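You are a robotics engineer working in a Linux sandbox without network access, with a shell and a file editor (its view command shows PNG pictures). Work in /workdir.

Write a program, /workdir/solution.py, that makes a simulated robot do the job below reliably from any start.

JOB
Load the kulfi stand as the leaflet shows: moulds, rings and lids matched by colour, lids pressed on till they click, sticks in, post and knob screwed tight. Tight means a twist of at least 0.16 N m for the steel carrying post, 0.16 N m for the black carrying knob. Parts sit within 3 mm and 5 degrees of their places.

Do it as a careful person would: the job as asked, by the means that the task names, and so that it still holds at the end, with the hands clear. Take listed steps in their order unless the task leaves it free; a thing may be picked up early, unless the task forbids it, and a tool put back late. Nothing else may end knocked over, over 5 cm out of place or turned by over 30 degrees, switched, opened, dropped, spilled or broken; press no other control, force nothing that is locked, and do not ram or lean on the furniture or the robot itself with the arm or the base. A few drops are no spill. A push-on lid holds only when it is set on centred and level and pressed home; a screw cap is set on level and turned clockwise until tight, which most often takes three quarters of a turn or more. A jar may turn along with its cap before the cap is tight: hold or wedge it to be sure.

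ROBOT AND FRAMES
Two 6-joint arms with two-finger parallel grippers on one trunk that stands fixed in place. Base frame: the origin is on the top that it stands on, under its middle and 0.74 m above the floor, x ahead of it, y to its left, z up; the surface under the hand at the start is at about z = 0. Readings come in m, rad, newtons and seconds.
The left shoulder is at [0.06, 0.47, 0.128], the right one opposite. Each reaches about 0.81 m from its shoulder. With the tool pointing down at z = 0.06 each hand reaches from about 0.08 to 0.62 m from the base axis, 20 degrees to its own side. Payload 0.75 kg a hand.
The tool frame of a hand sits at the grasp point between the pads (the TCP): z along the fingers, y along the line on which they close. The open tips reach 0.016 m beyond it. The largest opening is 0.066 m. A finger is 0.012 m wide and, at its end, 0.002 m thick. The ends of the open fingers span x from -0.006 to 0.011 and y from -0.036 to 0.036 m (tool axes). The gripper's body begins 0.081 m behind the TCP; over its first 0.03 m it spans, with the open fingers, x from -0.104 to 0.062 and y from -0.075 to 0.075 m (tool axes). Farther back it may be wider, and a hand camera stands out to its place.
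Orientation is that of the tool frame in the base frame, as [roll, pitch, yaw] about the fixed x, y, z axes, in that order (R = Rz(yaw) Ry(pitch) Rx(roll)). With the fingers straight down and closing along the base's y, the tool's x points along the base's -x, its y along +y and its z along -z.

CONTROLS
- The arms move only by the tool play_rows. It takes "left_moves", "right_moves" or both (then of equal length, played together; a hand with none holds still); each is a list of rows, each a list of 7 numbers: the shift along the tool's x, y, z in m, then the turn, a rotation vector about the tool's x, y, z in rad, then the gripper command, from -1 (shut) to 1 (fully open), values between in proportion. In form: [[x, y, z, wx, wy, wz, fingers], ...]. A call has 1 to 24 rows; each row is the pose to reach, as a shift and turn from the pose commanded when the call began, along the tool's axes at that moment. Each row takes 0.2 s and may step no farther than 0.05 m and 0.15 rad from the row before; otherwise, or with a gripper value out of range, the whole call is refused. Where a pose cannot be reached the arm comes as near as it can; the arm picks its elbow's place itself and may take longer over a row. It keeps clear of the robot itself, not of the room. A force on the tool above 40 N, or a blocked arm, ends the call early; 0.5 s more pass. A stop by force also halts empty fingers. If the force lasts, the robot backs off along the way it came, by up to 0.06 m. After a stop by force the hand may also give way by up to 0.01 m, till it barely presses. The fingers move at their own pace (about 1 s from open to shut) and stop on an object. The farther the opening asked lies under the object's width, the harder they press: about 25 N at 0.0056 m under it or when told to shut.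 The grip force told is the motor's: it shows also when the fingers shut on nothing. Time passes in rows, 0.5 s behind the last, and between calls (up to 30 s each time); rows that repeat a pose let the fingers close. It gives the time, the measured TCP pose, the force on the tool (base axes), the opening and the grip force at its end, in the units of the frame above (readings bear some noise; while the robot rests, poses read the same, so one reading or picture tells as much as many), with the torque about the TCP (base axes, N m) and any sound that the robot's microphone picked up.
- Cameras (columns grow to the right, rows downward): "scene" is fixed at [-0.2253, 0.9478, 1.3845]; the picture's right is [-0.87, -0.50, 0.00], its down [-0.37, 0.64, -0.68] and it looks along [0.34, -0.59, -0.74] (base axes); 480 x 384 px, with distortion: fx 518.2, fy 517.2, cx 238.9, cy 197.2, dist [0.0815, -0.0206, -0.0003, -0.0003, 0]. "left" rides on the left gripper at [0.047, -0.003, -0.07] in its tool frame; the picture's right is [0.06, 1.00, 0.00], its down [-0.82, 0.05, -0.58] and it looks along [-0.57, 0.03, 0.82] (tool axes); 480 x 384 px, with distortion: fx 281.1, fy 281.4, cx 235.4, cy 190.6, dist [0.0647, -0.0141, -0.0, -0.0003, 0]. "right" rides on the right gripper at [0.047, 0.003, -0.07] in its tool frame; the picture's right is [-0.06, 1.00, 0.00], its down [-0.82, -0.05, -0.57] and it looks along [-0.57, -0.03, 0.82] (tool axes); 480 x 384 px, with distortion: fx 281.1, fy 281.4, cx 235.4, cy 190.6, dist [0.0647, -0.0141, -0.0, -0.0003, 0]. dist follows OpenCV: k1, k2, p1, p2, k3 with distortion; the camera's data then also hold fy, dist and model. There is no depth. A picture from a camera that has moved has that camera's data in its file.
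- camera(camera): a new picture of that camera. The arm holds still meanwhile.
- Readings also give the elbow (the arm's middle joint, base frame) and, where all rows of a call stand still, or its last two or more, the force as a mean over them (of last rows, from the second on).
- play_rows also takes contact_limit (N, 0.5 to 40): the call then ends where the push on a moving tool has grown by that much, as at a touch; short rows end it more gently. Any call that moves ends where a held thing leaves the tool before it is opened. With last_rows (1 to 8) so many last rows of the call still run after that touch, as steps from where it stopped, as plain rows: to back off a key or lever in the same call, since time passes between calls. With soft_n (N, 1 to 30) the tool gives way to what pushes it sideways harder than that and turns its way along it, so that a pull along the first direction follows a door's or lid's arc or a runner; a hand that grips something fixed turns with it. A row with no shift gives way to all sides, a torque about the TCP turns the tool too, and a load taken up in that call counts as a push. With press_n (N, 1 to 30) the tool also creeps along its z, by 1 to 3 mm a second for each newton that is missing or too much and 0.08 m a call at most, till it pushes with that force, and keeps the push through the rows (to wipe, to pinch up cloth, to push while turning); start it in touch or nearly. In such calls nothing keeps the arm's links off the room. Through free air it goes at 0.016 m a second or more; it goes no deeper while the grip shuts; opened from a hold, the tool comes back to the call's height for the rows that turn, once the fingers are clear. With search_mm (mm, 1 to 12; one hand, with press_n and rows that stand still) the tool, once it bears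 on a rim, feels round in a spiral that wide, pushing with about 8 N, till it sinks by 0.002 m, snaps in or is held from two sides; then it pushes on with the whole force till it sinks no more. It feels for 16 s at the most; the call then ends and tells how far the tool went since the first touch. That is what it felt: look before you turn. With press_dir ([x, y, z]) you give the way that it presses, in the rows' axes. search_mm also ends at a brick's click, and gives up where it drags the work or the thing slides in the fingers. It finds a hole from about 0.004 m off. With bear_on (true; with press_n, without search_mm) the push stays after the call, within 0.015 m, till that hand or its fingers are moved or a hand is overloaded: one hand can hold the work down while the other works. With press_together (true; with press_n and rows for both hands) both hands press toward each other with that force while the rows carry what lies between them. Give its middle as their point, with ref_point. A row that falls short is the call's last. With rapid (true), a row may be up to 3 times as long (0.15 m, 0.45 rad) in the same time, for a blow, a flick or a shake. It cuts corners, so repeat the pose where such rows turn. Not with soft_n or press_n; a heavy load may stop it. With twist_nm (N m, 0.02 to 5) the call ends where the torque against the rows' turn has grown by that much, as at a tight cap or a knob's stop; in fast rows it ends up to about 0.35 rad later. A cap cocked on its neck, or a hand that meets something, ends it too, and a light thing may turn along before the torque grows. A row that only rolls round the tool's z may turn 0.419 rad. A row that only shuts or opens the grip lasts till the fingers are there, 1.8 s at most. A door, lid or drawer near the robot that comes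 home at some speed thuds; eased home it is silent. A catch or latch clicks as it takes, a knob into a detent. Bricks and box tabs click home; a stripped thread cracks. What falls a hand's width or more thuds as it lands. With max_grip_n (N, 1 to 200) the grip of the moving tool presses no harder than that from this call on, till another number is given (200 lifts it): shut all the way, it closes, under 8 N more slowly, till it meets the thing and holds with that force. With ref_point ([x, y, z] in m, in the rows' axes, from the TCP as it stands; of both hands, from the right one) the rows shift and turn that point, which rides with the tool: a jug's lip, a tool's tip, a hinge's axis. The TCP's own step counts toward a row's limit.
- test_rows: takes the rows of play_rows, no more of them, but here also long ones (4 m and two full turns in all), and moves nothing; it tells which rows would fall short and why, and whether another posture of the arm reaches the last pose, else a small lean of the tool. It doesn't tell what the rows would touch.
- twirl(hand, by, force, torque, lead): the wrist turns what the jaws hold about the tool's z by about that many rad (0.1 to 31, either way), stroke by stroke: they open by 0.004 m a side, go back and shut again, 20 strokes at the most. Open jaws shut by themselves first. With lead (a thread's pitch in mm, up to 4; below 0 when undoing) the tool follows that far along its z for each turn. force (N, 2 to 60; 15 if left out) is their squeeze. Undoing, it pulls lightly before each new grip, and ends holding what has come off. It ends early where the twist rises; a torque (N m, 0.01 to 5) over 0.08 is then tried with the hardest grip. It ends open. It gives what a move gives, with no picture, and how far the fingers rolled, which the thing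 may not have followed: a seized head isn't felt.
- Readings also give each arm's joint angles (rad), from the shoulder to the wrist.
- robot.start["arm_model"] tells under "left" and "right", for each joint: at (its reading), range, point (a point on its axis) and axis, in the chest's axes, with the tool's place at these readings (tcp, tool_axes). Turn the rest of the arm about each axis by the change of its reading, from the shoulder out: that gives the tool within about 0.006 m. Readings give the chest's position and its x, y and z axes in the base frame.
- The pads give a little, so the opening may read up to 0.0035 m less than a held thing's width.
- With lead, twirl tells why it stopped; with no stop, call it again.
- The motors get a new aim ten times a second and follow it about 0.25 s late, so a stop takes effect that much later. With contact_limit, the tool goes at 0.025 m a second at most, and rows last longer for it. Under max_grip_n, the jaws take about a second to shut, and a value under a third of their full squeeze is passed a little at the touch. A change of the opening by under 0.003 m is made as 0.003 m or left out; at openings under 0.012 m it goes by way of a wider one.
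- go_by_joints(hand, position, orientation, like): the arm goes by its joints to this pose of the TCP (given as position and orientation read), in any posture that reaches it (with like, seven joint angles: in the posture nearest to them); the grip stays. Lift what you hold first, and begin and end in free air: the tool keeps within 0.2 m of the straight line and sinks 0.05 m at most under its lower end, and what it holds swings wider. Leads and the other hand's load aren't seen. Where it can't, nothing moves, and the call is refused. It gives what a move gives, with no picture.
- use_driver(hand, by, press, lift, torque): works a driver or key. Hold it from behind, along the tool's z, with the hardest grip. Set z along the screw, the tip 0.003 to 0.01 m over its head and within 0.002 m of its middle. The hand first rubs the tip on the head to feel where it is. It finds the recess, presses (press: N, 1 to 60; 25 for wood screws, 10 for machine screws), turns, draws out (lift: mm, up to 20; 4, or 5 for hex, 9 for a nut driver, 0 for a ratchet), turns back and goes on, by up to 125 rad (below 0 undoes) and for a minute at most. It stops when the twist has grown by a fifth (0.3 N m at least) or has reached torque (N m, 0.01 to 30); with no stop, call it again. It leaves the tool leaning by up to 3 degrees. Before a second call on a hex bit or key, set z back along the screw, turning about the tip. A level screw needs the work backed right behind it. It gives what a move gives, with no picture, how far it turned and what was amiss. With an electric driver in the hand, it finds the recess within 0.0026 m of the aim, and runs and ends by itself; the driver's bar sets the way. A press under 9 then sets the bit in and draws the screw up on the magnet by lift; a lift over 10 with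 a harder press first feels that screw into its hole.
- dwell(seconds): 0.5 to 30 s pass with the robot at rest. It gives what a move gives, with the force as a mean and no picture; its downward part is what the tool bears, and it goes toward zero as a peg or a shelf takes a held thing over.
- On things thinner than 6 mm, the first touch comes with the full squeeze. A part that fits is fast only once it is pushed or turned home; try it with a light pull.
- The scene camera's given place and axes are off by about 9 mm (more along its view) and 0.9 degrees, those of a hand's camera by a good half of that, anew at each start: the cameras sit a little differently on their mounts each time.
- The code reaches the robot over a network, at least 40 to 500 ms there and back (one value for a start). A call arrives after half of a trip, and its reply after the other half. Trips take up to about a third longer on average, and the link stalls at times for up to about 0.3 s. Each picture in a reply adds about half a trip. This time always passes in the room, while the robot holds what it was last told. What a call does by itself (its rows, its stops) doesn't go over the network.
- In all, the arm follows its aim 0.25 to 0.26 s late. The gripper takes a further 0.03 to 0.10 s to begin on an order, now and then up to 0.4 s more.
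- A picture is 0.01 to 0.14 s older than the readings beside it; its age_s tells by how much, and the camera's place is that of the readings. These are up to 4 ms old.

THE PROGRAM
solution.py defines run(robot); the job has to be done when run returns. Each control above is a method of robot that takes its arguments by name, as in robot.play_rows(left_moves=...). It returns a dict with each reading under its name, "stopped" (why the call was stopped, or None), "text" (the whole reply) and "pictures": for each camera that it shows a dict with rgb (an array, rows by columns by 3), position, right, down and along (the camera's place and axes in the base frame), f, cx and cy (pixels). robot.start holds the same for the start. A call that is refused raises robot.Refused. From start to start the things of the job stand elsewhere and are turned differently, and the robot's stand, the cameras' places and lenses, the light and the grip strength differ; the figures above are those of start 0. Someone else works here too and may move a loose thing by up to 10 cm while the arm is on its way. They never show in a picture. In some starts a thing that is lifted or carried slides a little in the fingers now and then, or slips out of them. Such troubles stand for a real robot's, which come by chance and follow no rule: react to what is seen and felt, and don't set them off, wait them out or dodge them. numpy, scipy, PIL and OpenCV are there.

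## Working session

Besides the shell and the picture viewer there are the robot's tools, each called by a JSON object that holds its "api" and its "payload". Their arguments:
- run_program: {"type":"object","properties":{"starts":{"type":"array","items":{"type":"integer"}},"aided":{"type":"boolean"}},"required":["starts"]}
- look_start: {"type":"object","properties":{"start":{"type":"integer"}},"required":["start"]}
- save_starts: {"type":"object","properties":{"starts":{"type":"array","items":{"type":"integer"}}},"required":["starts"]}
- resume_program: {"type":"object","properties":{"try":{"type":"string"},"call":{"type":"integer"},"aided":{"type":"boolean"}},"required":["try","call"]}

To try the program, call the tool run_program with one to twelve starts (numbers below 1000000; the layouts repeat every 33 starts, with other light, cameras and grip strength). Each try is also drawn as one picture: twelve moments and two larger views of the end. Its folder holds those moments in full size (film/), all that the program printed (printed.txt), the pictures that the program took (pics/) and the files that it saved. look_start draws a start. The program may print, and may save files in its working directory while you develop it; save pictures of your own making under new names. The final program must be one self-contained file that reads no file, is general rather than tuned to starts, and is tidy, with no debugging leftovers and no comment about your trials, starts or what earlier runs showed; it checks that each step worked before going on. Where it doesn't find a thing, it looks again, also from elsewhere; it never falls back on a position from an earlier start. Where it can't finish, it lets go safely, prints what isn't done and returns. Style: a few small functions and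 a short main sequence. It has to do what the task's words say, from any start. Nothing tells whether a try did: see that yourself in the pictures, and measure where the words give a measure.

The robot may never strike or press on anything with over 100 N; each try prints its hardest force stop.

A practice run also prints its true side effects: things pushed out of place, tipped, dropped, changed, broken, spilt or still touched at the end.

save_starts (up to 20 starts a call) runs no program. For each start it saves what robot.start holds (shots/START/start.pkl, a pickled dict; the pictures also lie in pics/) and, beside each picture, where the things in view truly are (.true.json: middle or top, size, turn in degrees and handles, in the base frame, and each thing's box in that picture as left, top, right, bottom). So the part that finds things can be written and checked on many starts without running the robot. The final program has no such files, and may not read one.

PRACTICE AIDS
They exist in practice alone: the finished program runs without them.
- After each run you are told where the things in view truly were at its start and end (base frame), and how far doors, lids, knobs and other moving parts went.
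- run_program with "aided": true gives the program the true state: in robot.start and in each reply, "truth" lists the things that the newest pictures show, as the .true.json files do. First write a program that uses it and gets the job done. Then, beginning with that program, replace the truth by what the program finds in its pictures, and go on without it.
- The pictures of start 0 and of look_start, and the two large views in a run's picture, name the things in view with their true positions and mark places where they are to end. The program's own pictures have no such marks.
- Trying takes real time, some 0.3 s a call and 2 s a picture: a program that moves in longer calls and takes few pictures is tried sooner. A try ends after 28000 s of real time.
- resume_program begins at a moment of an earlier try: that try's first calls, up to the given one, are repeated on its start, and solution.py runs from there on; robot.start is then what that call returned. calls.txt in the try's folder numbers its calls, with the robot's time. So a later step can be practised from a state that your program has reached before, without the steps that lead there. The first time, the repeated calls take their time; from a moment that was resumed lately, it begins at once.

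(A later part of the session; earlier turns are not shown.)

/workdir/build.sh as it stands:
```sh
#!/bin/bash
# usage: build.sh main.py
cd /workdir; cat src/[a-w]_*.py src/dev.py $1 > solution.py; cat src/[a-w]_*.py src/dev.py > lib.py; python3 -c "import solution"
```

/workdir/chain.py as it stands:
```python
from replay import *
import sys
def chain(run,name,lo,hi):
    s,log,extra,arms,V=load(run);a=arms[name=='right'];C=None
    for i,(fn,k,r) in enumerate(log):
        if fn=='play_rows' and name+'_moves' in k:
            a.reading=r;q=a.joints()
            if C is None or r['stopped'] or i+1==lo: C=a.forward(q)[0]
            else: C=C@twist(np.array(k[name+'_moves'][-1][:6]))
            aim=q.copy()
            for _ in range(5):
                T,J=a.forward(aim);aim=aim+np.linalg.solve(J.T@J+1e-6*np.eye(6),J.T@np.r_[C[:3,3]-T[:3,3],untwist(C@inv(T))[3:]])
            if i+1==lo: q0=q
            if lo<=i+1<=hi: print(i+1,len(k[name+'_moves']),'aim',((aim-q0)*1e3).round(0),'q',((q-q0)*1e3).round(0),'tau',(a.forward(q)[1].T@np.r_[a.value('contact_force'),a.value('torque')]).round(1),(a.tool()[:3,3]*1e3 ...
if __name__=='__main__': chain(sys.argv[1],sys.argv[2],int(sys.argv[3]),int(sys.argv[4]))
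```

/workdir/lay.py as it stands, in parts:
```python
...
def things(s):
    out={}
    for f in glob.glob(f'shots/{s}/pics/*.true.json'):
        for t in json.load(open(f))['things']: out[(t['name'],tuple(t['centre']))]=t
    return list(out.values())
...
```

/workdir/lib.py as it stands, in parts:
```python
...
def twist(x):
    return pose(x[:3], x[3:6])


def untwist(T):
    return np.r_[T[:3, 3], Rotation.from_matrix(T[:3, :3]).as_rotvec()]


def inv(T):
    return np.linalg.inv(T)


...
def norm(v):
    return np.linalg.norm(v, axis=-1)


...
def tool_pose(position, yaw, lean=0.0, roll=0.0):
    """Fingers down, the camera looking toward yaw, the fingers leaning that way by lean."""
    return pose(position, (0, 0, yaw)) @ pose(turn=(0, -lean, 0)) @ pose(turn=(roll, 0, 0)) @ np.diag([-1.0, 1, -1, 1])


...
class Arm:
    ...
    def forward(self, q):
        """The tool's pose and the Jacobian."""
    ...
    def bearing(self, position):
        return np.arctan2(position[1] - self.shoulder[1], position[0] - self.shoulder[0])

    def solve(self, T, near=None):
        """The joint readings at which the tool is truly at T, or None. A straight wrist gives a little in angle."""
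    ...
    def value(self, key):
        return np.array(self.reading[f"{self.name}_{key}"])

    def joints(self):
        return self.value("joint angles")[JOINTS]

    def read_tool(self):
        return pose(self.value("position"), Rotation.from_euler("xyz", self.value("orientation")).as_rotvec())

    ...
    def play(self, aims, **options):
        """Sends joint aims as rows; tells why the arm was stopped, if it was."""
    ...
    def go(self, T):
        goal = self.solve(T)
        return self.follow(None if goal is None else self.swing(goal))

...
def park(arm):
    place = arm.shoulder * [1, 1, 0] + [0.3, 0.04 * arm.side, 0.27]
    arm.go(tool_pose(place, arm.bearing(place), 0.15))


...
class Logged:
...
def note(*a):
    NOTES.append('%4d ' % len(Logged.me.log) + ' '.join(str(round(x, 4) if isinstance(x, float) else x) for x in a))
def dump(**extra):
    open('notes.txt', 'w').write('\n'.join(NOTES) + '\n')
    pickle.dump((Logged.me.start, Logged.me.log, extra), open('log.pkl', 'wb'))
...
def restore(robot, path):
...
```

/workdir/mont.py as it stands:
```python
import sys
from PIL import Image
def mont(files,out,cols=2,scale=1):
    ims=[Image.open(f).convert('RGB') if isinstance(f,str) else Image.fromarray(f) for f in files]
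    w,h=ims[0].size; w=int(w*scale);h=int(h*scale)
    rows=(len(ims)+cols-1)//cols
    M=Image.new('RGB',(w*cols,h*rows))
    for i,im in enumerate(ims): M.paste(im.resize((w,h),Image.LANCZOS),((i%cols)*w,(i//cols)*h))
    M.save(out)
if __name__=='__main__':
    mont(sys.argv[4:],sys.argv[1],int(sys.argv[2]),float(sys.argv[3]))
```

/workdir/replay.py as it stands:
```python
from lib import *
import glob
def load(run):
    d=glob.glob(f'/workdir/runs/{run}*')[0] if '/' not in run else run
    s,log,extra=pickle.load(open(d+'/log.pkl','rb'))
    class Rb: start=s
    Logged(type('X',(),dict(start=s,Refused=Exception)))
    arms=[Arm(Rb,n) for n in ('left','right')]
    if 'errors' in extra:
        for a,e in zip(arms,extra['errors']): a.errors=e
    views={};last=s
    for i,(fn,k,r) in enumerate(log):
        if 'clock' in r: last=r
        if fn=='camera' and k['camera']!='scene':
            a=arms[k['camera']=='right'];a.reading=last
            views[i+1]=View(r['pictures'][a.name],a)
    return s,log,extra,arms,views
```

View /workdir/start0/pics/000_scene.png

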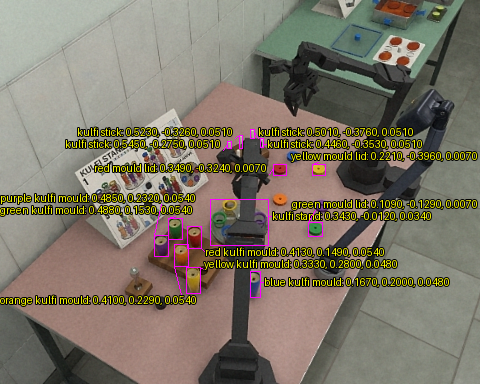

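```bash
cd /workdir; python3 chain.py 011_start4 right 12 26; echo; python3 chain.py 011_start4 right 44 58; cat fr2.py
```

```text
12 17 aim [ 0.  0. -0.  0.  0. -0.] q [0. 0. 0. 0. 0. 0.] tau [ 0.  -0.9 -3.   0.1 -2.9  0. ] [317.5  87.3 185.8]
14 3 aim [  5. 121. -58.   2. -17.  -6.] q [  4.  85. -26.   3. -28.  -6.] tau [ 0.   1.3  3.1 -0.1  2.8  0. ] [320.1  99.5 143.9]
15 4 aim [  6. 125.  14.   1. -74.   6.] q [  7.  98.  16.   0. -79.  -4.] tau [-0.  -0.3  0.8 -0.1  1.1 -0.1] [320.3 102.5 124.3]
16 1 aim [  6. 125.  14.  -7. -59.  10.] q [  9. 101.  14.  -6. -61.   6.] tau [ 0.1 -0.2  1.6  0.   1.8 -0. ] [318.9 100.  121.6]
17 1 aim [  6. 125.  -9. -14. -59.  18.] q [  9. 101.   4. -16. -59.  12.] tau [-0.   1.5  3.   0.   2.6 -0. ] [321.2 100.6 125.7]
18 1 aim [  6. 125.   6.  -9. -59.  18.] q [  9. 101.   7. -13. -66.  12.] tau [-0.1 -1.2 -1.5 -0.1 -1.  -0.1] [321.1 101.  124.3]
19 1 aim [  6. 125.   6.  -5. -54.  18.] q [  9. 101.  14.  -6. -63.  12.] tau [-0.7  0.5  0.3 -0.3  0.1 -0.1] [318.9 100.2 121.6]
20 1 aim [  6. 125.  -9. -12. -54.  18.] q [  9. 103.   7.  -7. -58.  12.] tau [-0.1  1.5  2.7 -0.1  2.2 -0. ] [319.3 100.4 124. ]
22 6 aim [  -4.  104.   76.    3. -124.   -5.] q [   7.   89.   68.    3. -126.   -7.] tau [ 0.4 -4.3 -4.1  0.3 -2.1  0.1] [319.3 102.1 114.1]
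23 4 aim [  -4.  120.   85.    3. -120.   -5.] q [   7.   82.   82.    5. -136.   -7.] tau [ 0.1 -5.5 -3.7  0.1 -1.   0. ] [319.2 102.1 114. ]
24 4 aim [  -4.  135.   94.    3. -116.   -5.] q [   6.   84.   81.    7. -129.   -9.] tau [-0.4 -7.3 -3.  -0.   0.5  0.1] [318.8 100.9 112.9]
25 4 aim [  -4.  150.  103.    3. -112.   -6.] q [   6.   98.   82.    5. -128.   -9.] tau [ 0.7 -8.4 -4.6  0.4 -0.5  0.1] [319.4 100.  103.8]
26 4 aim [  -4.  165.  112.    3. -108.   -6.] q [   6.  122.   91.    5. -126.   -9.] tau [ 0.5 -8.1 -6.   0.2 -2.1 -0.1] [318.1  97.   84.9]

44 19 aim [0. 0. 0. 0. 0. 0.] q [0. 0. 0. 0. 0. 0.] tau [ 0.1 -1.  -2.8 -0.2 -2.4 -0.1] [244.4  89.7 183.6]
46 3 aim [ -37.  143. -103.   70.   42.  -45.] q [-25. 119. -83.  65.  33. -36.] tau [-0.2  1.5  3.1  0.1  2.6  0.1] [249.5  98.9 138.8]
47 3 aim [-38. 121. -34.  68. -19. -21.] q [-25. 121. -40.  65. -18. -19.] tau [ 1.3 -1.  -2.4  0.3 -2.1 -0.1] [249.4 101.3 125. ]
48 1 aim [-38. 121. -31.  55. -19. -21.] q [-26. 121. -26.  58. -28. -17.] tau [ 0.4 -0.7 -2.4  0.1 -2.1 -0. ] [251.2 100.5 121. ]
49 1 aim [-38. 121. -47.  55.  -8. -13.] q [-26. 121. -38.  53. -11. -14.] tau [ 0.1  2.1  2.1  0.2  1.1 -0. ] [252.2  98.5 124.5]
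50 1 aim [-38. 121. -47.  65. -14. -28.] q [-26. 121. -45.  54.  -9. -14.] tau [0.1 2.1 2.5 0.2 1.5 0.1] [251.8 100.  127.1]
51 1 aim [-37. 121. -32.  68. -20. -29.] q [-26. 121. -31.  60. -26. -17.] tau [ 0.6 -0.7 -2.3  0.1 -2.1  0.1] [251.4 100.8 123.1]
52 1 aim [-38. 121. -46.  68. -12. -29.] q [-26. 119. -50.  63.  -6. -22.] tau [-0.1  1.9  2.8  0.2  2.   0.1] [250.6 100.2 128.5]
54 8 aim [-38. 119.  21.  67. -73. -12.] q [-26. 108.  14.  58. -81. -12.] tau [ 0.4 -4.2 -4.3 -0.2 -2.3 -0.1] [252.1 103.3 117.3]
55 4 aim [-38. 133.  30.  80. -70. -11.] q [-30. 107.  23.  68. -82.  -7.] tau [ 0.  -4.5 -3.7 -0.4 -1.4 -0.1] [251.4 101.6 113.9]
56 4 aim [-38. 148.  38.  93. -68. -11.] q [-32. 107.  27.  79. -79.  -5.] tau [-0.4 -6.9 -3.9 -0.7 -0.5 -0.1] [250.1 100.8 111.9]
57 4 aim [-38. 163.  47. 105. -65. -11.] q [-32. 112.  20.  88. -72.  -5.] tau [-0.5 -9.2 -3.9 -0.6  0.8  0. ] [249.3 100.8 111.5]
58 4 aim [-38. 177.  55. 116. -62. -11.] q [-35. 140.  34. 103. -79.  -5.] tau [-0.9 -7.4 -5.8 -0.7 -2.1 -0. ] [247.   98.6  89.4]
import pickle,sys
sys.path.insert(0,'ex')
from kin import *
from scipy.optimize import least_squares
np.set_printoptions(precision=1,suppress=True,linewidth=200)
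for st in (0,4,7):
    s,L=pickle.load(open(f'runs/004_start{st}/log.pkl','rb'))
    for n in ('left','right'):
        K=Kin(s,n);R=[(cq,np.array(r[n+'_joint angles'])[J6]) for fn,k,r,nn,cq,last,t in L if fn=='play_rows' and nn==n]
        CQ=np.array([a for a,b in R]);Q=np.array([b for a,b in R]);D=np.diff(CQ,axis=0,prepend=CQ[:1]);F=[K.fk(q,True) for q in CQ]
        def lag(x):
            return np.array([q-cq-np.linalg.solve(f[2],np.r_[x[:3]+np.cross(x[3:6],f[0]),x[3:6]]) for cq,q,f in zip(CQ,Q,F)])
        big=np.abs(D)>0.04
        f=lambda x:((lag(x)-x[6:12]+x[12:18]*np.sign(D))*big).ravel()
        r=least_squares(lambda x:np.r_[f(x),x[6:12]*[1,.1,.1,1,1,1]],np.zeros(18));x=r.x
        e=f(x).reshape(-1,6)
        print(st,n,'D',x[:6]*1e3,'bias',x[6:12]*1e3,'fric',x[12:]*1e3,'sd',np.sqrt((e**2).sum(0)/big.sum(0))*1e3)
        sm=np.where((np.abs(D).max(1)<0.01)&(np.abs(D).max(1)>0))[0]
        if st==4: print(((lag(x)-x[6:12])[sm]*1e3).T.round().astype(int))
```

```bash
cd /workdir; cat > ex/m7.py <<'E'
def run(robot):
    robot = Logged(robot)
    table = restore(robot, '/workdir/runs/010_start4/cp_moulds.pkl')
    L, R = arms = table.arms
    try:
        park(L)
        p=np.array([0.2506,0.1003,0.16])
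        R.go(tool_pose(p,R.bearing(p),0.35))
        q0=R.joints(); a0=R.aim.copy()
        for j in (2,4,1,0,3):
            for step in [6]*5+[-6]*8+[20,-20,20,-2]:
                aim=R.aim.copy(); aim[j]+=step*1e-3
                R.play([aim],pushing=True); q1=R.joints(); z1=R.value('position')
                R.reading=robot.dwell(seconds=1.0); q2=R.joints()
                note(j,((R.aim-a0)*1e3).round(0),((q1-q0)*1e3).round(0),((q2-q1)*1e3).round(0),((R.value('position')-z1)*1e3).round(1),R.value('contact_force'),R.value('torque'))
    finally:
        dump(errors=[a.errors for a in arms])
E
./build.sh ex/m7.py
```

```text
(no output)
```

{"api": "resume_program", "payload": {"try": "010_start4", "call": 190}}

```text
start 4: the program ran to its end; ended at 576 s after 173 calls; force stops 0; side effects: none; picture: runs/013_start4/film.png
truly, at the start (base frame, m): kulfi stand middle [0.279, 0.042, 0.034], turned 179.0 degrees; red kulfi mould middle [0.31, 0.251, 0.054], turned -102.0 degrees; kulfi stick middle [0.362, -0.154, 0.051], turned -87.0 degrees; yellow kulfi mould middle [0.019, 0.29, 0.048], turned -106.0 degrees; kulfi stick middle [0.365, -0.209, 0.051], turned -87.0 degrees; green kulfi mould middle [0.384, 0.235, 0.054], turned -102.0 degrees; kulfi stick middle [0.368, -0.264, 0.051], turned -87.0 degrees; blue kulfi mould middle [0.107, 0.216, 0.048], turned -56.0 degrees; kulfi stick middle [0.421, -0.151, 0.051], turned -87.0 degrees; orange kulfi mould middle [0.327, 0.329, 0.054], turned -102.0 degrees; kulfi stick middle [0.424, -0.206, 0.051], turned -87.0 degrees; purple kulfi mould middle [0.401, 0.313, 0.054], turned -102.0 degrees; kulfi stick middle [0.427, -0.261, 0.051], turned -87.0 degrees; red mould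 lid middle [0.241, -0.224, 0.007], turned -96.0 degrees; yellow mould lid middle [0.029, -0.168, 0.007], turned 152.0 degrees; green mould lid middle [0.142, -0.115, 0.007], turned -107.0 degrees
truly, at the end (base frame, m): kulfi stand middle [0.279, 0.042, 0.034], turned 179.0 degrees; red kulfi mould middle [0.211, 0.044, 0.056], turned -132.0 degrees; kulfi stick middle [0.362, -0.154, 0.051], turned -87.0 degrees; yellow kulfi mould middle [0.244, -0.016, 0.056], turned -52.0 degrees; kulfi stick middle [0.365, -0.209, 0.051], turned -87.0 degrees; green kulfi mould middle [0.312, -0.017, 0.056], turned -131.0 degrees; kulfi stick middle [0.368, -0.264, 0.051], turned -87.0 degrees; blue kulfi mould middle [0.347, 0.04, 0.056], turned -51.0 degrees; kulfi stick middle [0.421, -0.151, 0.051], turned -87.0 degrees; orange kulfi mould middle [0.314, 0.101, 0.056], turned -130.0 degrees; kulfi stick middle [0.424, -0.206, 0.051], turned -87.0 degrees; purple kulfi mould middle [0.246, 0.101, 0.056], turned -138.0 degrees; kulfi stick middle [0.427, -0.261, 0.051], turned -87.0 degrees; red mould lid middle [0.241, -0.224, 0.007], turned -96.0 degrees; yellow mould lid middle [0.029, -0.168, 0.007], turned 152.0 degrees; green mould lid middle [0.142, -0.115, 0.007], turned -107.0 degrees
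```

```bash
cd /workdir; grep -v calib $(ls -d runs/*|tail -1)/notes.txt | tr -s ' '
```

```text
 5 2 [0. 0. 6. 0. 0. 0.] [ 0. 2. -5. 0. -5. 0.] [ 0. 0. 3. 0. -2. 0.] [-0.1 0. -0.7] [0.3 2.2 2.4] [-0.08 -0.01 -0.01]
 7 2 [ 0. 0. 12. 0. 0. 0.] [ 2. 2. -2. 0. 7. 0.] [0. 2. 0. 0. 0. 0.] [0. 0.2 0. ] [-2.4 -7.2 -1.8] [0.03 0. 0.03]
 9 2 [ 0. 0. 18. 0. 0. 0.] [ 2. 4. 7. 0. -5. 0.] [0. 0. 0. 0. 0. 0.] [-0.1 -0.1 -0.3] [1.6 4.2 2.5] [-0.08 0.03 0.03]
 11 2 [ 0. 0. 24. 0. 0. 0.] [ 2. 6. 5. 0. 12. 0.] [ 0. 1. -1. 0. 0. 0.] [0. 0.2 0.1] [ -3.4 -10.4 -2.9] [ 0.05 -0.1 0.04]
 13 2 [ 0. 0. 30. 0. 0. 0.] [ 2. 7. 11. 0. 3. 0.] [0. 0. 0. 0. 0. 0.] [-0.1 -0.1 -0.4] [1.6 5.1 3.1] [-0.12 0.03 0. ]
 15 2 [ 0. 0. 24. 0. 0. 0.] [ 2. 7. 11. 0. 9. 0.] [0. 0. 0. 0. 0. 0.] [-0.1 0. 0.2] [-2.1 -6.3 -1.7] [ 0.03 -0.08 0. ]
 17 2 [ 0. 0. 18. 0. 0. 0.] [ 2. 7. 9. 2. -2. 0.] [0. 0. 0. 0. 0. 0.] [ 0. 0.1 -0.1] [1.9 5.2 2.5] [-0.07 0.03 -0.05]
 19 2 [ 0. 0. 12. 0. 0. 0.] [2. 7. 0. 2. 9. 0.] [ 0. 0. -2. 0. 0. 0.] [0. 0.2 0.4] [-4.1 -9.1 -2.6] [ 0.08 -0.01 0.01]
 21 2 [0. 0. 6. 0. 0. 0.] [ 2. 7. -3. 2. 0. 0.] [0. 0. 0. 0. 0. 0.] [0. 0. 0.1] [0.3 0.7 0.4] [-0.01 0.01 -0.01]
 23 2 [0. 0. 0. 0. 0. 0.] [ 2. 7. -14. 2. 10. 0.] [ 0. 0. -2. 0. 2. 0.] [0.1 0.2 0.5] [-4. -9.9 -2.8] [ 0.06 0.01 -0.05]
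 25 2 [ 0. 0. -6. 0. 0. 0.] [ 2. 7. -17. 2. 2. 0.] [0. 0. 0. 0. 0. 0.] [0. 0. 0.] [1.1 2.9 0.5] [-0.09 0.06 0.01]
 27 2 [ 0. 0. -12. 0. 0. 0.] [ 2. 7. -28. 2. 12. 0.] [0. 0. 0. 0. 0. 0.] [0. 0.1 0.1] [-1. -4.1 -1. ] [-0.02 0.07 0.04]
 29 2 [ 0. 0. -18. 0. 0. 0.] [ 2. 9. -28. 2. 3. 0.] [0. 0. 0. 0. 0. 0.] [0. 0.1 0.2] [-1.8 -4.5 -1.5] [ 0.08 -0.01 -0.02]
 31 2 [0. 0. 2. 0. 0. 0.] [ 2. 9. -19. 2. 3. 0.] [0. 0. 2. 0. 0. 0.] [-0.1 -0.2 -0.4] [1.9 4.9 1.3] [ 0.03 -0.04 0. ]
 33 2 [ 0. 0. -18. 0. 0. 0.] [ 2. 9. -17. 2. 2. 0.] [ 0. 0. -2. 0. 1. 0.] [-0.1 0. 0.7] [-2.5 -5.8 -3.5] [ 0.04 -0.02 0.03]
 35 2 [0. 0. 2. 0. 0. 0.] [ 2. 9. -5. 4. -4. 0.] [ 0. -2. 2. -2. 0. 0.] [ 0.1 -0.1 -0.3] [0.9 2.7 0.9] [ 0.06 0.03 -0.01]
 37 2 [0. 0. 0. 0. 0. 0.] [ 2. 7. -3. 2. 2. 0.] [ 0. 0. -2. 0. 0. 0.] [0. 0.1 0.3] [-1.5 -4.2 -2. ] [ 0.07 0.01 -0.02]
 39 4 [0. 0. 0. 0. 6. 0.] [ 2. 7. -5. 2. 7. 0.] [ 0. 0. -2. 0. 2. 0.] [0.1 0. 0.2] [-0.5 0.7 -0.1] [-0.01 0.02 -0.02]
 41 4 [ 0. 0. 0. 0. 12. 0.] [ 2. 7. -7. 0. 10. 0.] [0. 0. 0. 0. 0. 0.] [0. 0. 0.1] [-1.7 -1.9 -1.2] [0.09 0. 0.02]
 43 4 [ 0. 0. 0. 0. 18. 0.] [ 2. 7. -9. 2. 23. 0.] [0. 0. 0. 0. 1. 0.] [0. 0.1 0.3] [-3.3 -8.4 -3.2] [ 0.05 -0.12 0.02]
 45 4 [ 0. 0. 0. 0. 24. 0.] [ 2. 7. -9. 2. 19. 0.] [ 0. 0. 2. 0. -2. 0.] [-0.1 -0.1 -0.2] [1.9 7.1 2. ] [-0.07 -0.02 -0.01]
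 47 4 [ 0. 0. 0. 0. 30. 0.] [ 2. 7. -7. 4. 24. 0.] [0. 0. 2. 0. 0. 0.] [ 0. -0.2 -0.3] [2.3 7.8 2.4] [-0.12 -0.02 -0.02]
 49 4 [ 0. 0. 0. 0. 24. 0.] [ 2. 7. -5. 4. 28. 0.] [ 0. 0. -2. 0. 0. 0.] [0.1 0.1 0.3] [-2.5 -7.7 -3. ] [ 0.07 -0.08 0. ]
 51 4 [ 0. 0. 0. 0. 18. 0.] [ 2. 7. -7. 4. 19. 0.] [0. 0. 0. 0. 0. 0.] [0. 0. 0.] [0.7 0.3 0.4] [-0.12 0.06 0.01]
 53 4 [ 0. 0. 0. 0. 12. 0.] [ 2. 7. -16. 4. 26. 0.] [ 0. 0. -1. 0. 0. 0.] [0.1 0.2 0.3] [ -3.3 -10.2 -3.7] [0.11 0. 0. ]
 55 4 [0. 0. 0. 0. 6. 0.] [ 2. 7. -10. 4. 5. 0.] [0. 0. 0. 0. 0. 0.] [ 0. 0. -0.1] [0.9 2.9 0.3] [-0.05 0.04 0.01]
 57 4 [0. 0. 0. 0. 0. 0.] [ 2. 7. -14. 4. 10. 0.] [ 0. 0. -3. 0. 2. 0.] [0.1 0.5 0.9] [-4.2 -9.6 -2.6] [0.09 0.01 0. ]
 59 4 [ 0. 0. 0. 0. -6. 0.] [ 2. 9. -10. 4. -9. 0.] [ 0. 0. 0. 0. -2. 0.] [ 0.1 0. -0.2] [0.6 2.5 0.5] [ 0.04 0.04 -0.03]
 61 4 [ 0. 0. 0. 0. -12. 0.] [ 2. 7. -10. 4. -5. 0.] [0. 2. 0. 0. 0. 0.] [0. 0.1 0.3] [-3.1 -7.8 -3. ] [ 0.06 -0.01 -0.01]
 63 4 [ 0. 0. 0. 0. -18. 0.] [ 2. 9. -14. 4. -16. 0.] [ 0. 0. 2. 0. -1. 0.] [ 0. 0.2 -0.1] [1.3 3.6 1.2] [-0.07 0.06 -0.01]
 65 4 [0. 0. 0. 0. 2. 0.] [ 2. 9. -12. 0. 7. 0.] [ 0. 0. -2. -1. 2. 0.] [-0.1 -0.1 0.1] [-1.8 -6.5 -2.3] [0.07 0.02 0. ]
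 67 4 [ 0. 0. 0. 0. -18. 0.] [ 2. 9. -12. 0. -17. 0.] [ 0. 0. 2. 0. -2. 0.] [ 0. -0.1 -0.2] [2.9 6.1 3.1] [-0.07 0.06 -0.04]
 69 4 [0. 0. 0. 0. 2. 0.] [ 2. 9. -10. 0. -2. 0.] [0. 0. 1. 0. 0. 0.] [-0.1 -0.1 -0.2] [2.5 6.1 2.2] [-0.03 0. 0. ]
 71 4 [0. 0. 0. 0. 0. 0.] [ 2. 9. -9. 0. -2. 0.] [ 0. -2. 0. 0. 0. 0.] [ 0. -0.1 -0.2] [1.7 5.1 1.5] [-0.06 0. -0.03]
 73 1 [0. 6. 0. 0. 0. 0.] [ 2. 7. -9. 2. 0. 0.] [0. 2. 0. 0. 0. 0.] [0. 0. 0.] [-2. -2.8 -0.7] [ 0.05 -0.09 -0.03]
 75 1 [ 0. 12. 0. 0. 0. 0.] [ 2. 11. -9. 0. 2. 0.] [0. 2. 0. 0. 1. 0.] [ 0.1 0. -0.2] [-3.4 -7.8 -1.3] [0.04 0.03 0. ]
 77 1 [ 0. 18. 0. 0. 0. 0.] [ 2. 14. -9. 0. -2. 0.] [ 0. 6. -1. 0. 9. 0.] [-0.7 -1.3 -3.3] [-3.2 -9.7 -1.9] [ 0.06 -0.1 -0.01]
 79 1 [ 0. 24. 0. 0. 0. 0.] [ 2. 20. -10. 0. -2. 0.] [0. 0. 0. 2. 0. 0.] [ 0. -0.1 -0.5] [-0.2 2.4 2.6] [-0.09 0.03 -0.04]
 81 1 [ 0. 30. 0. 0. 0. 0.] [ 2. 25. -7. 0. 0. 0.] [0. 2. 0. 2. 0. 0.] [ 0. 0.1 -0.2] [-2.6 -5.3 -0.5] [ 0.06 -0.05 -0.02]
 83 1 [ 0. 24. 0. 0. 0. 0.] [ 2. 27. -12. 2. 12. 0.] [ 0. 0. -2. 0. 0. 0.] [0.1 0.2 0.1] [-3.4 -9.8 -2.5] [ 0.05 -0.03 0. ]
 85 1 [ 0. 18. 0. 0. 0. 0.] [ 2. 27. -14. 4. 7. 0.] [0. 0. 0. 0. 0. 0.] [ 0. 0. -0.1] [0.9 3.9 1.2] [-0.1 -0.02 -0.05]
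 87 1 [ 0. 12. 0. 0. 0. 0.] [ 2. 27. 2. 6. -9. 0.] [0. 0. 0. 0. 0. 0.] [ 0. -0.2 0.3] [3.3 9.5 1.7] [ 0.01 0.06 -0.05]
 89 1 [0. 6. 0. 0. 0. 0.] [ 2. 25. 2. 4. 2. 0.] [0. 0. 0. 0. 0. 0.] [0.3 0. 0.7] [ 0.5 0.7 -2. ] [ 0.1 0.02 -0.01]
 91 1 [0. 0. 0. 0. 0. 0.] [ 2. 23. 2. 6. 3. 0.] [ 0. 0. -2. 0. 0. 0.] [0.2 0. 0.9] [-0.2 2.3 -2.4] [ 0.08 -0.06 -0.04]
 93 1 [ 0. -6. 0. 0. 0. 0.] [ 2. 18. 0. 0. 2. 0.] [ 0. 0. -2. 0. 0. 0.] [-0.1 0.3 0.6] [ 0.6 2.3 -2.5] [ 0.04 0.01 -0.02]
 95 1 [ 0. -12. 0. 0. 0. 0.] [ 2. 16. -7. 0. 10. 0.] [ 0. 0. -3. 0. 0. 0.] [0.3 0.5 1.4] [ 0.5 -0.1 -3.6] [ 0.08 -0.02 -0.01]
 97 1 [ 0. -18. 0. 0. 0. 0.] [ 2. -1. -5. 2. -4. 0.] [0. 0. 2. 0. 0. 0.] [ 0. -0.2 0.3] [ 3.9 11.2 1.5] [-0.05 -0.03 -0.04]
 99 1 [0. 2. 0. 0. 0. 0.] [ 2. -1. -3. 2. 2. 0.] [ 0. 0. 0. 0. -2. 0.] [ 0. 0.2 -0.1] [-1.4 -3.6 -0.8] [-0.12 0. -0.02]
 101 1 [ 0. -18. 0. 0. 0. 0.] [ 2. -1. -5. 4. 3. 0.] [0. 0. 0. 0. 0. 0.] [0. 0.2 0.7] [-1.1 -4.5 -3.2] [ 0.07 -0.01 0.02]
 103 1 [0. 2. 0. 0. 0. 0.] [ 2. -1. -9. 2. 0. 0.] [0. 5. 0. 2. 3. 0.] [-0.2 -0.4 -2.6] [-3. -7.1 -2.7] [ 0.02 -0.08 -0.05]
 105 1 [0. 0. 0. 0. 0. 0.] [ 2. 4. -10. 4. 3. 0.] [0. 0. 1. 0. 0. 0.] [ 0.1 0. -0.1] [0.7 0.5 0. ] [-0.05 0.09 0.02]
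 107 0 [6. 0. 0. 0. 0. 0.] [ 2. 4. -9. 2. 3. 0.] [0. 0. 0. 0. 0. 0.] [-0.2 0.2 0. ] [-1.3 -5.5 -1.4] [-0.01 0.01 0.08]
 109 0 [12. 0. 0. 0. 0. 0.] [10. 4. -9. 0. 0. 0.] [0. 0. 0. 2. 3. 0.] [-0.5 -0.5 0. ] [-0.9 -3.7 -0.7] [ 0.07 -0.05 -0.02]
 111 0 [18. 0. 0. 0. 0. 0.] [14. 4. -9. 2. 3. 0.] [2. 0. 0. 0. 0. 0.] [-0.5 0.2 -0.2] [0.9 0.3 0.1] [-0.04 -0.01 0.03]
 113 0 [24. 0. 0. 0. 0. 0.] [23. 4. -9. 0. 2. 1.] [0. 0. 0. 0. 0. 0.] [-0.2 0.1 0. ] [0.5 2.8 0.8] [-0.01 0.01 0.03]
 115 0 [30. 0. 0. 0. 0. 0.] [26. 4. -7. 0. 5. 1.] [ 2. 0. -2. 0. 2. 0.] [-0.7 0.2 0.1] [-1.3 -4.5 -0.3] [ 0.09 -0.09 0.03]
 117 0 [24. 0. 0. 0. 0. 0.] [28. 4. -9. 2. 9. 1.] [ 0. 0. 0. 0. -7. 0.] [ 0.4 0.8 -0.1] [1.6 4.9 2.3] [-0.09 0.05 -0.04]
 119 0 [18. 0. 0. 0. 0. 0.] [28. 4. -9. 0. 0. 1.] [ 0. 0. 2. 0. -2. 0.] [0. 0.2 0.2] [2.5 6.2 2.4] [-0.07 0.07 0.04]
 121 0 [12. 0. 0. 0. 0. 0.] [21. 4. -7. 0. -2. 1.] [-2. 0. 0. 0. 0. -1.] [ 0.3 -0.1 -0.2] [0.3 4.3 1.1] [-0.08 0.01 -0.08]
 123 0 [6. 0. 0. 0. 0. 0.] [14. 4. -7. 2. 7. 0.] [0. 0. 0. 0. 2. 0.] [0.2 0.1 0.3] [-2.3 -7.4 -2.6] [ 0.03 -0.04 -0.03]
 125 0 [0. 0. 0. 0. 0. 0.] [10. 4. -9. 2. 9. 0.] [-1. 0. -1. 0. 1. 0.] [0.3 0.1 0.2] [-2.8 -6.8 -3.2] [ 0.09 0.01 -0.02]
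 127 0 [-6. 0. 0. 0. 0. 0.] [ 0. 6. -10. 6. 5. 0.] [ 0. 0. -2. -2. 2. 0.] [ 0.4 -0.5 0.1] [-3.1 -7.1 -1.8] [0.08 0.07 0. ]
 129 0 [-12. 0. 0. 0. 0. 0.] [ -4. 6. -12. 4. 7. 0.] [0. 0. 0. 0. 0. 0.] [ 0.4 -0.2 -0.1] [0.7 4.4 1.3] [-0.08 0.04 -0.05]
 131 0 [-18. 0. 0. 0. 0. 0.] [-11. 6. -12. 4. 7. 0.] [0. 0. 0. 0. 0. 0.] [ 0.3 -0.1 0. ] [-1.1 -2.2 -0.6] [-0.01 0.05 0.02]
 133 0 [2. 0. 0. 0. 0. 0.] [ 0. 6. -10. 0. 9. 0.] [ 2. 0. -2. 0. 1. 0.] [-0.1 0.1 0.2] [-1.8 -7.6 -2.3] [ 0.05 0.01 -0.01]
 135 0 [-18. 0. 0. 0. 0. 0.] [ -9. 6. -12. 2. 2. 0.] [-2. 0. 2. 2. 0. 0.] [ 0.5 -0.2 -0.1] [2.4 6.4 2.2] [-0.12 0.05 0. ]
 137 0 [2. 0. 0. 0. 0. 0.] [ 0. 6. -7. 2. -2. 0.] [2. 0. 0. 0. 0. 0.] [-1.2 0. -0.1] [0.9 1.4 0.5] [ 0.04 0.01 -0.01]
 139 0 [0. 0. 0. 0. 0. 0.] [ 2. 6. -7. 2. -2. 0.] [0. 0. 0. 0. 0. 0.] [0. 0. 0.1] [ 0.6 -0.1 1. ] [ 0.05 0. -0.07]
 141 3 [0. 0. 0. 6. 0. 0.] [ 2. 6. -10. 4. 9. 0.] [ 0. 0. 0. 0. -4. 0.] [0. 0.7 0.1] [0. 0.9 0.5] [-0.07 -0.03 0.02]
 143 3 [ 0. 0. 0. 12. 0. 0.] [ 2. 6. -10. 11. 5. 0.] [0. 0. 0. 0. 0. 0.] [-0.2 0. 0. ] [-2.5 -5.2 -2.1] [ 0.04 -0.06 -0.01]
 145 3 [ 0. 0. 0. 18. 0. 0.] [ 2. 6. -10. 18. 10. 0.] [ 0. 0. -2. 2. 0. 0.] [-0.1 0.2 0.3] [-3. -7. -2.5] [ 0.04 -0.06 0. ]
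 147 3 [ 0. 0. 0. 24. 0. 0.] [ 2. 6. -12. 21. 5. 0.] [ 0. 0. 0. 0. -2. 0.] [-0.1 0. 0. ] [0.8 0.5 0.9] [-0.07 0.01 -0.01]
 149 3 [ 0. 0. 0. 30. 0. 0.] [ 2. 6. -12. 30. 3. 0.] [0. 0. 0. 0. 0. 0.] [-0.1 0. 0. ] [1. 1.4 0.9] [-0.03 -0.03 -0.01]
 151 3 [ 0. 0. 0. 24. 0. 0.] [ 2. 6. -12. 30. 3. 0.] [0. 0. 0. 0. 0. 0.] [ 0.1 -0.1 -0.1] [1.1 2. 0.4] [-0.04 0.07 0. ]
 153 3 [ 0. 0. 0. 18. 0. 0.] [ 2. 6. -14. 23. 12. 0.] [ 0. 0. 0. -2. 0. 0.] [0.1 0.1 0.2] [-4.6 -8.2 -3.4] [0.08 0.03 0.01]
 155 3 [ 0. 0. 0. 12. 0. 0.] [ 2. 6. -16. 16. 5. 0.] [ 0. 0. 2. 0. -3. 0.] [ 0.2 0.3 -0.2] [2.4 5.7 2.6] [-0.05 0.12 0.01]
 157 3 [0. 0. 0. 6. 0. 0.] [ 2. 6. -14. 9. 3. 0.] [0. 0. 0. 0. 0. 0.] [ 0. 0. -0.1] [-0.2 -0.9 0.1] [ 0.1 0.04 -0.04]
 159 3 [0. 0. 0. 0. 0. 0.] [ 2. 7. -14. 9. 9. 0.] [0. 0. 0. 0. 0. 0.] [0.1 0. 0. ] [-2.6 -3.8 -1.7] [ 0. 0.03 -0.07]
 161 3 [ 0. 0. 0. -6. 0. 0.] [ 2. 7. -14. -3. 3. 0.] [0. 0. 2. 0. 0. 0.] [ 0. -0.1 -0.3] [2.2 5.5 2.9] [-0.08 0.09 -0.04]
 163 3 [ 0. 0. 0. -12. 0. 0.] [ 2. 7. -12. -3. 3. 0.] [0. 0. 0. 0. 0. 0.] [ 0.2 -0.1 -0.2] [-0.3 1.7 0.5] [ 0. 0.07 -0.02]
 165 3 [ 0. 0. 0. -18. 0. 0.] [ 2. 7. -12. -12. 7. 0.] [ 0. 0. 3. -3. -7. 0.] [ 0.6 0.6 -0.9] [1. 1.9 0.9] [-0.04 0.07 -0.02]
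 167 3 [0. 0. 0. 2. 0. 0.] [ 2. 7. -9. 4. 2. 0.] [ 0. -1. 0. 0. 0. 0.] [0. 0. 0.1] [-0.3 -1.2 -0.4] [ 0.05 -0.01 0.03]
 169 3 [ 0. 0. 0. -18. 0. 0.] [ 2. 7. -9. -8. 2. 0.] [0. 0. 0. 0. 0. 0.] [ 0.1 0. -0.1] [0.4 2.4 0.3] [-0.07 0.08 -0.07]
 171 3 [0. 0. 0. 2. 0. 0.] [ 2. 6. -9. 0. 3. 0.] [0. 0. 0. 0. 0. 0.] [0. 0.1 0.1] [-0.6 -0.1 0. ] [ 0.01 -0.04 -0.01]
 173 3 [0. 0. 0. 0. 0. 0.] [ 2. 6. -9. 0. 3. 0.] [0. 0. 0. 0. 0. 0.] [0. 0. 0.] [-0.2 -0.8 -0.9] [ 0.01 -0.02 0.02]
```

```bash
cd /workdir; cat > fr3.py <<'E'
from replay import *
from scipy.optimize import least_squares
import sys
def data(run):
    s,log,extra,arms,V=load(run); out=[]
    for a in arms:
        a.reading=s; C=a.read_tool(); q=a.joints(); rows=[]; Gs=[]
        aim=q.copy(); sign=np.zeros(6)
        for fn,k,r in log:
            if fn=='play_rows' and a.name+'_moves' in k:
                a.reading=r
                if r['stopped'] or any('out of reach' in x for x in r): break
                last=aim.copy(); ref=aim.copy()
                for row in k[a.name+'_moves']:
                    Cr=C@twist(np.array(row[:6]))
                    for _ in range(4):
                        T,J=a.forward(aim);aim=aim+np.linalg.solve(J.T@J+1e-6*np.eye(6),J.T@np.r_[Cr[:3,3]-T[:3,3],untwist(Cr@inv(T))[3:]])
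                    d=aim-ref; m=np.abs(d)>0.04; sign=np.where(m,np.sign(d),sign); ref=np.where(m|(np.sign(d)==sign),aim,ref)
                C=Cr; q=a.joints(); T,J=a.forward(q)
                Gs.append(untwist(inv(T)@a.read_tool()))
                clean=(np.abs(aim-ref)<1e-3)&(np.abs(aim-last)>0.06)
                w=T[:3,3]-a.hand_length*T[:3,2]
                rows.append((aim.copy(),q,sign.copy(),clean,J,T[:3,3],np.cross(J[3:].T,[0,0,1]),w))
        if len(rows)>12: out.append((run,a,rows,np.array(Gs)))
    return out
D=[x for run in ['007_start1','007_start15','007_start18','007_start24','007_start29','007_start9','010_start4'] for x in data(run)]
for run,a,rows,Gs in D:
    A,Q,S,M,J,P=[np.array([r[i] for r in rows]) for i in range(6)]
    g=np.abs(J[:,2,:])  # vertical lever of the TCP about each joint
    gs=-J[:,2,:]
    def lag(x): return Q-A-np.array([np.linalg.solve(j.T@j+1e-4*np.eye(6),j.T@np.r_[x[:3]+np.cross(x[3:6],p),x[3:6]]) for j,p in zip(J,P)])
    ok=M&(np.abs(Q[:,4:5])>0.3)
    f=lambda x:((lag(x)-x[6:12]*gs+(x[12:18]+x[18:24]*g)*S)*ok).ravel()
    r=least_squares(lambda x:np.r_[f(x),x[6:12]*[1,.01,.01,.1,.1,1],x[18:24]*[1,.01,.01,1,.1,1],x[:6]*.05],np.zeros(24),loss='soft_l1',f_scale=.004);x=r.x;e=f(x).reshape(-1,6)
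    p=lambda v:(np.array(v)*1e3).round(0).astype(int)
    print(run,a.name[0],len(A),'G',p(Gs.std(0)*10),'D',p(x[:6]),'sag',p(x[6:12]),'f0',p(x[12:18]),'f1',p(x[18:24]),'sd',p(np.sqrt((e**2).sum(0)/ok.sum(0))))
E
python3 fr3.py | tr -s ' '
```

```text
007_start1 l 25 G [2 2 3 8 9 9] D [ 2 -4 6 -18 -12 3] sag [ 0 35 17 8 9 0] f0 [ 4 4 16 5 3 9] f1 [ 0 16 -20 0 21 0] sd [2 2 5 3 4 3]
007_start1 r 26 G [ 2 2 4 8 12 10] D [ 4 1 0 3 -17 -1] sag [ 0 36 21 38 15 0] f0 [ 6 -1 11 4 4 6] f1 [ 0 30 3 0 20 0] sd [2 2 8 2 4 5]
007_start15 l 25 G [ 3 3 2 9 13 7] D [ 4 1 -2 1 -18 -1] sag [ 0 38 23 54 9 0] f0 [ 5 -2 20 2 3 6] f1 [ 0 27 -35 0 7 0] sd [1 3 4 1 3 4]
007_start15 r 26 G [ 2 2 3 11 14 9] D [ 4 3 4 12 -15 0] sag [ 0 39 25 39 12 0] f0 [ 4 -2 13 5 3 7] f1 [ 0 24 -14 0 21 0] sd [3 3 4 2 4 4]
007_start18 l 25 G [ 2 3 3 10 12 9] D [ 4 -3 5 -19 -16 0] sag [ 0 31 54 17 39 0] f0 [ 7 6 -58 4 3 6] f1 [ 0 15 224 0 42 0] sd [3 3 6 2 3 3]
007_start18 r 26 G [ 3 3 3 10 10 10] D [ 3 2 1 6 -12 0] sag [ 0 27 24 26 36 0] f0 [5 0 2 4 1 8] f1 [ 0 20 10 0 22 0] sd [4 6 9 2 5 5]
007_start24 l 25 G [ 2 2 3 8 12 10] D [ 6 0 -4 3 -20 3] sag [ 0 32 25 22 31 0] f0 [ 4 -2 22 5 1 9] f1 [ 0 29 -41 0 32 0] sd [2 4 7 3 5 3]
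007_start24 r 30 G [ 3 2 2 8 11 10] D [ 4 1 2 6 -13 -1] sag [ 0 45 16 3 24 0] f0 [ 5 -16 21 5 2 8] f1 [ 0 65 -38 0 10 0] sd [3 3 4 2 4 4]
007_start29 l 25 G [ 3 3 3 8 10 13] D [ 1 -4 8 -21 -10 -1] sag [ 0 36 27 35 38 0] f0 [ 5 -10 0 4 1 6] f1 [ 0 46 37 0 18 0] sd [2 3 6 2 4 3]
007_start29 r 26 G [ 2 2 3 8 13 8] D [ 4 1 2 6 -18 0] sag [ 0 44 20 12 4 0] f0 [ 5 -7 11 5 4 7] f1 [ 0 40 -3 0 22 0] sd [2 3 5 3 3 4]
007_start9 l 25 G [ 3 3 3 8 10 11] D [ 3 -5 8 -22 -13 1] sag [ 0 31 41 28 8 0] f0 [ 4 -7 1 4 3 7] f1 [ 0 38 36 0 15 0] sd [2 5 5 2 3 2]
007_start9 r 26 G [ 2 3 3 9 8 11] D [ 3 5 5 17 -13 0] sag [ 0 34 25 47 31 0] f0 [ 5 8 21 4 4 7] f1 [ 0 12 -34 0 10 0] sd [3 5 7 1 3 2]
010_start4 l 92 G [ 3 2 3 9 12 10] D [ 3 -5 8 -22 -12 1] sag [ 0 41 32 47 34 0] f0 [ 5 -2 5 4 4 4] f1 [ 0 30 18 0 15 0] sd [2 3 4 2 4 5]
010_start4 r 23 G [ 2 3 3 10 11 9] D [ 4 3 4 14 -16 2] sag [ 0 33 40 21 9 0] f0 [ 5 -4 -19 5 2 7] f1 [ 0 32 90 0 36 0] sd [3 3 3 2 2 3]
```

```bash
cd /workdir; python3 - <<'E'
import json,glob,numpy as np
rows=[]
for s in range(33):
    for f in glob.glob(f'shots/{s}/**/*scene*.true.json',recursive=True)[:1]:
        t=json.load(open(f)); t=t if isinstance(t,list) else t.get('things',t)
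        st=[x for x in t if 'stand' in x['name']][0]
        p=np.array(st['middle'][:2])
        import pickle
        S=pickle.load(open(f'shots/{s}/start.pkl','rb'))
        sh=[np.array(S['arm_model'][n]['point'][1][:2])+np.array(S['chest position'][:2]) for n in ('left','right')]
        rows.append((s,*p,*[np.linalg.norm(p-x) for x in sh]))
for r in sorted(rows,key=lambda r:-r[3]): print(r[0],np.round(r[1:],3), 'min',round(min(r[3:]),3))
print(st)
E
```

```text
Traceback (most recent call last):
  File "<stdin>", line 7, in <module>
KeyError: 'middle'
```

```bash
cd /workdir; cat lay.py | head -20; ls shots/0 shots/0/*; head -c 600 $(find shots/0 -name '*scene*true.json')
```

```text
import json,glob,numpy as np,cv2
from mont import mont
C=dict(red=(220,30,30),yellow=(230,200,0),green=(0,160,40),blue=(30,60,230),orange=(255,130,0),purple=(140,30,200))
def things(s):
    out={}
    for f in glob.glob(f'shots/{s}/pics/*.true.json'):
        for t in json.load(open(f))['things']: out[(t['name'],tuple(t['centre']))]=t
    return list(out.values())
if __name__=='__main__':
  ims=[]
  for s in range(33):
    T=things(s);st=[t for t in T if 'stand' in t['name']][0];c=np.array(st['centre'][:2])
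    im=np.full((200,280,3),255,np.uint8);px=lambda p:(int(140-p[1]*250),int(170-p[0]*250))
    for y in (.47,-.47): cv2.circle(im,px((.06,y)),int(.535*250),(200,200,200),1)
    cv2.circle(im,px((0,0)),4,(0,0,0),1)
    for t in T:
        col=C.get(t['name'].split()[0],(90,90,90));cv2.circle(im,px(t['centre']),int(t['size'][0]*125)+1,col,-1 if 'lid' not in t['name'] and 'stand' not in t['name'] else 1)
    L,R=[np.hypot(c[0]-.06,c[1]-y) for y in (.47,-.47)]
    cv2.putText(im,f'{s} L{L:.3f} R{R:.3f}',(2,12),0,.4,(0,0,0));ims.append(im)
  mont(ims,'v/a.png',6)
shots/0/start.pkl

shots/0:
pics
start.pkl

shots/0/pics:
000_left.json
000_left.png
000_left.true.json
000_right.json
000_right.png
000_right.true.json
000_scene.json
000_scene.png
000_scene.true.json
{"time_s": 0.0, "things": [{"name": "kulfi stand", "centre": [0.343, -0.012, 0.034], "size": [0.196, 0.196, 0.068], "yaw": -90.0, "tilt": 0, "foot_top_z": [0.0, 0.068], "box": [210, 199, 268, 245]}, {"name": "red kulfi mould", "centre": [0.413, 0.149, 0.054], "size": [0.042, 0.04, 0.095], "yaw": -88.0, "tilt": 0, "foot_top_z": [0.006, 0.101], "box": [187, 226, 201, 248]}, {"name": "kulfi stick", "centre": [0.489, -0.252, 0.051], "size": [0.015, 0.015, 0.089], "yaw": -113.0, "tilt": 2, "foot_top_z": [0.006, 0.095]}, {"name": "yellow kulfi mould", "centre": [0.333, 0.28, 0.048], "size": [0.042, 
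```

```bash
cd /workdir; python3 - <<'E'
from lay import *
rows=[]
for s in range(33):
    T=things(s);st=[t for t in T if 'stand' in t['name']][0];c=np.array(st['centre'][:2])
    L,R=[np.hypot(c[0]-.06,c[1]-y) for y in (.47,-.47)]
    rows.append((s,*c,L,R))
print('; '.join(f"{r[0]}: ({r[1]:.2f},{r[2]:.2f}) L{r[3]:.3f} R{r[4]:.3f}" for r in sorted(rows,key=lambda r:-min(r[3:]))))
E
```

```text
1: (0.38,0.01) L0.563 R0.572; 16: (0.41,-0.03) L0.611 R0.560; 10: (0.40,0.03) L0.556 R0.600; 17: (0.40,0.04) L0.554 R0.610; 9: (0.42,0.05) L0.553 R0.632; 21: (0.36,-0.01) L0.573 R0.548; 30: (0.39,-0.04) L0.605 R0.539; 0: (0.34,-0.01) L0.559 R0.538; 19: (0.34,-0.02) L0.563 R0.536; 28: (0.38,0.05) L0.526 R0.615; 18: (0.41,0.08) L0.526 R0.649; 27: (0.36,0.04) L0.523 R0.597; 25: (0.37,-0.05) L0.605 R0.522; 31: (0.32,0.02) L0.518 R0.551; 3: (0.36,0.05) L0.517 R0.601; 15: (0.38,-0.07) L0.626 R0.516; 11: (0.29,-0.01) L0.535 R0.516; 13: (0.39,0.07) L0.515 R0.636; 5: (0.32,0.03) L0.513 R0.560; 29: (0.28,0.01) L0.512 R0.530; 8: (0.35,0.05) L0.512 R0.596; 26: (0.33,0.04) L0.507 R0.578; 23: (0.34,0.05) L0.506 R0.589; 2: (0.34,0.06) L0.502 R0.596; 22: (0.32,-0.05) L0.577 R0.495; 20: (0.28,0.03) L0.494 R0.548; 7: (0.23,-0.01) L0.512 R0.490; 4: (0.28,0.04) L0.481 R0.557; 6: (0.25,-0.03) L0.536 R0.476; 32: (0.31,-0.09) L0.610 R0.454; 12: (0.32,0.10) L0.452 R0.626; 14: (0.27,0.08) L0.446 R0.586; 24: (0.23,-0.07) L0.565 R0.439
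```

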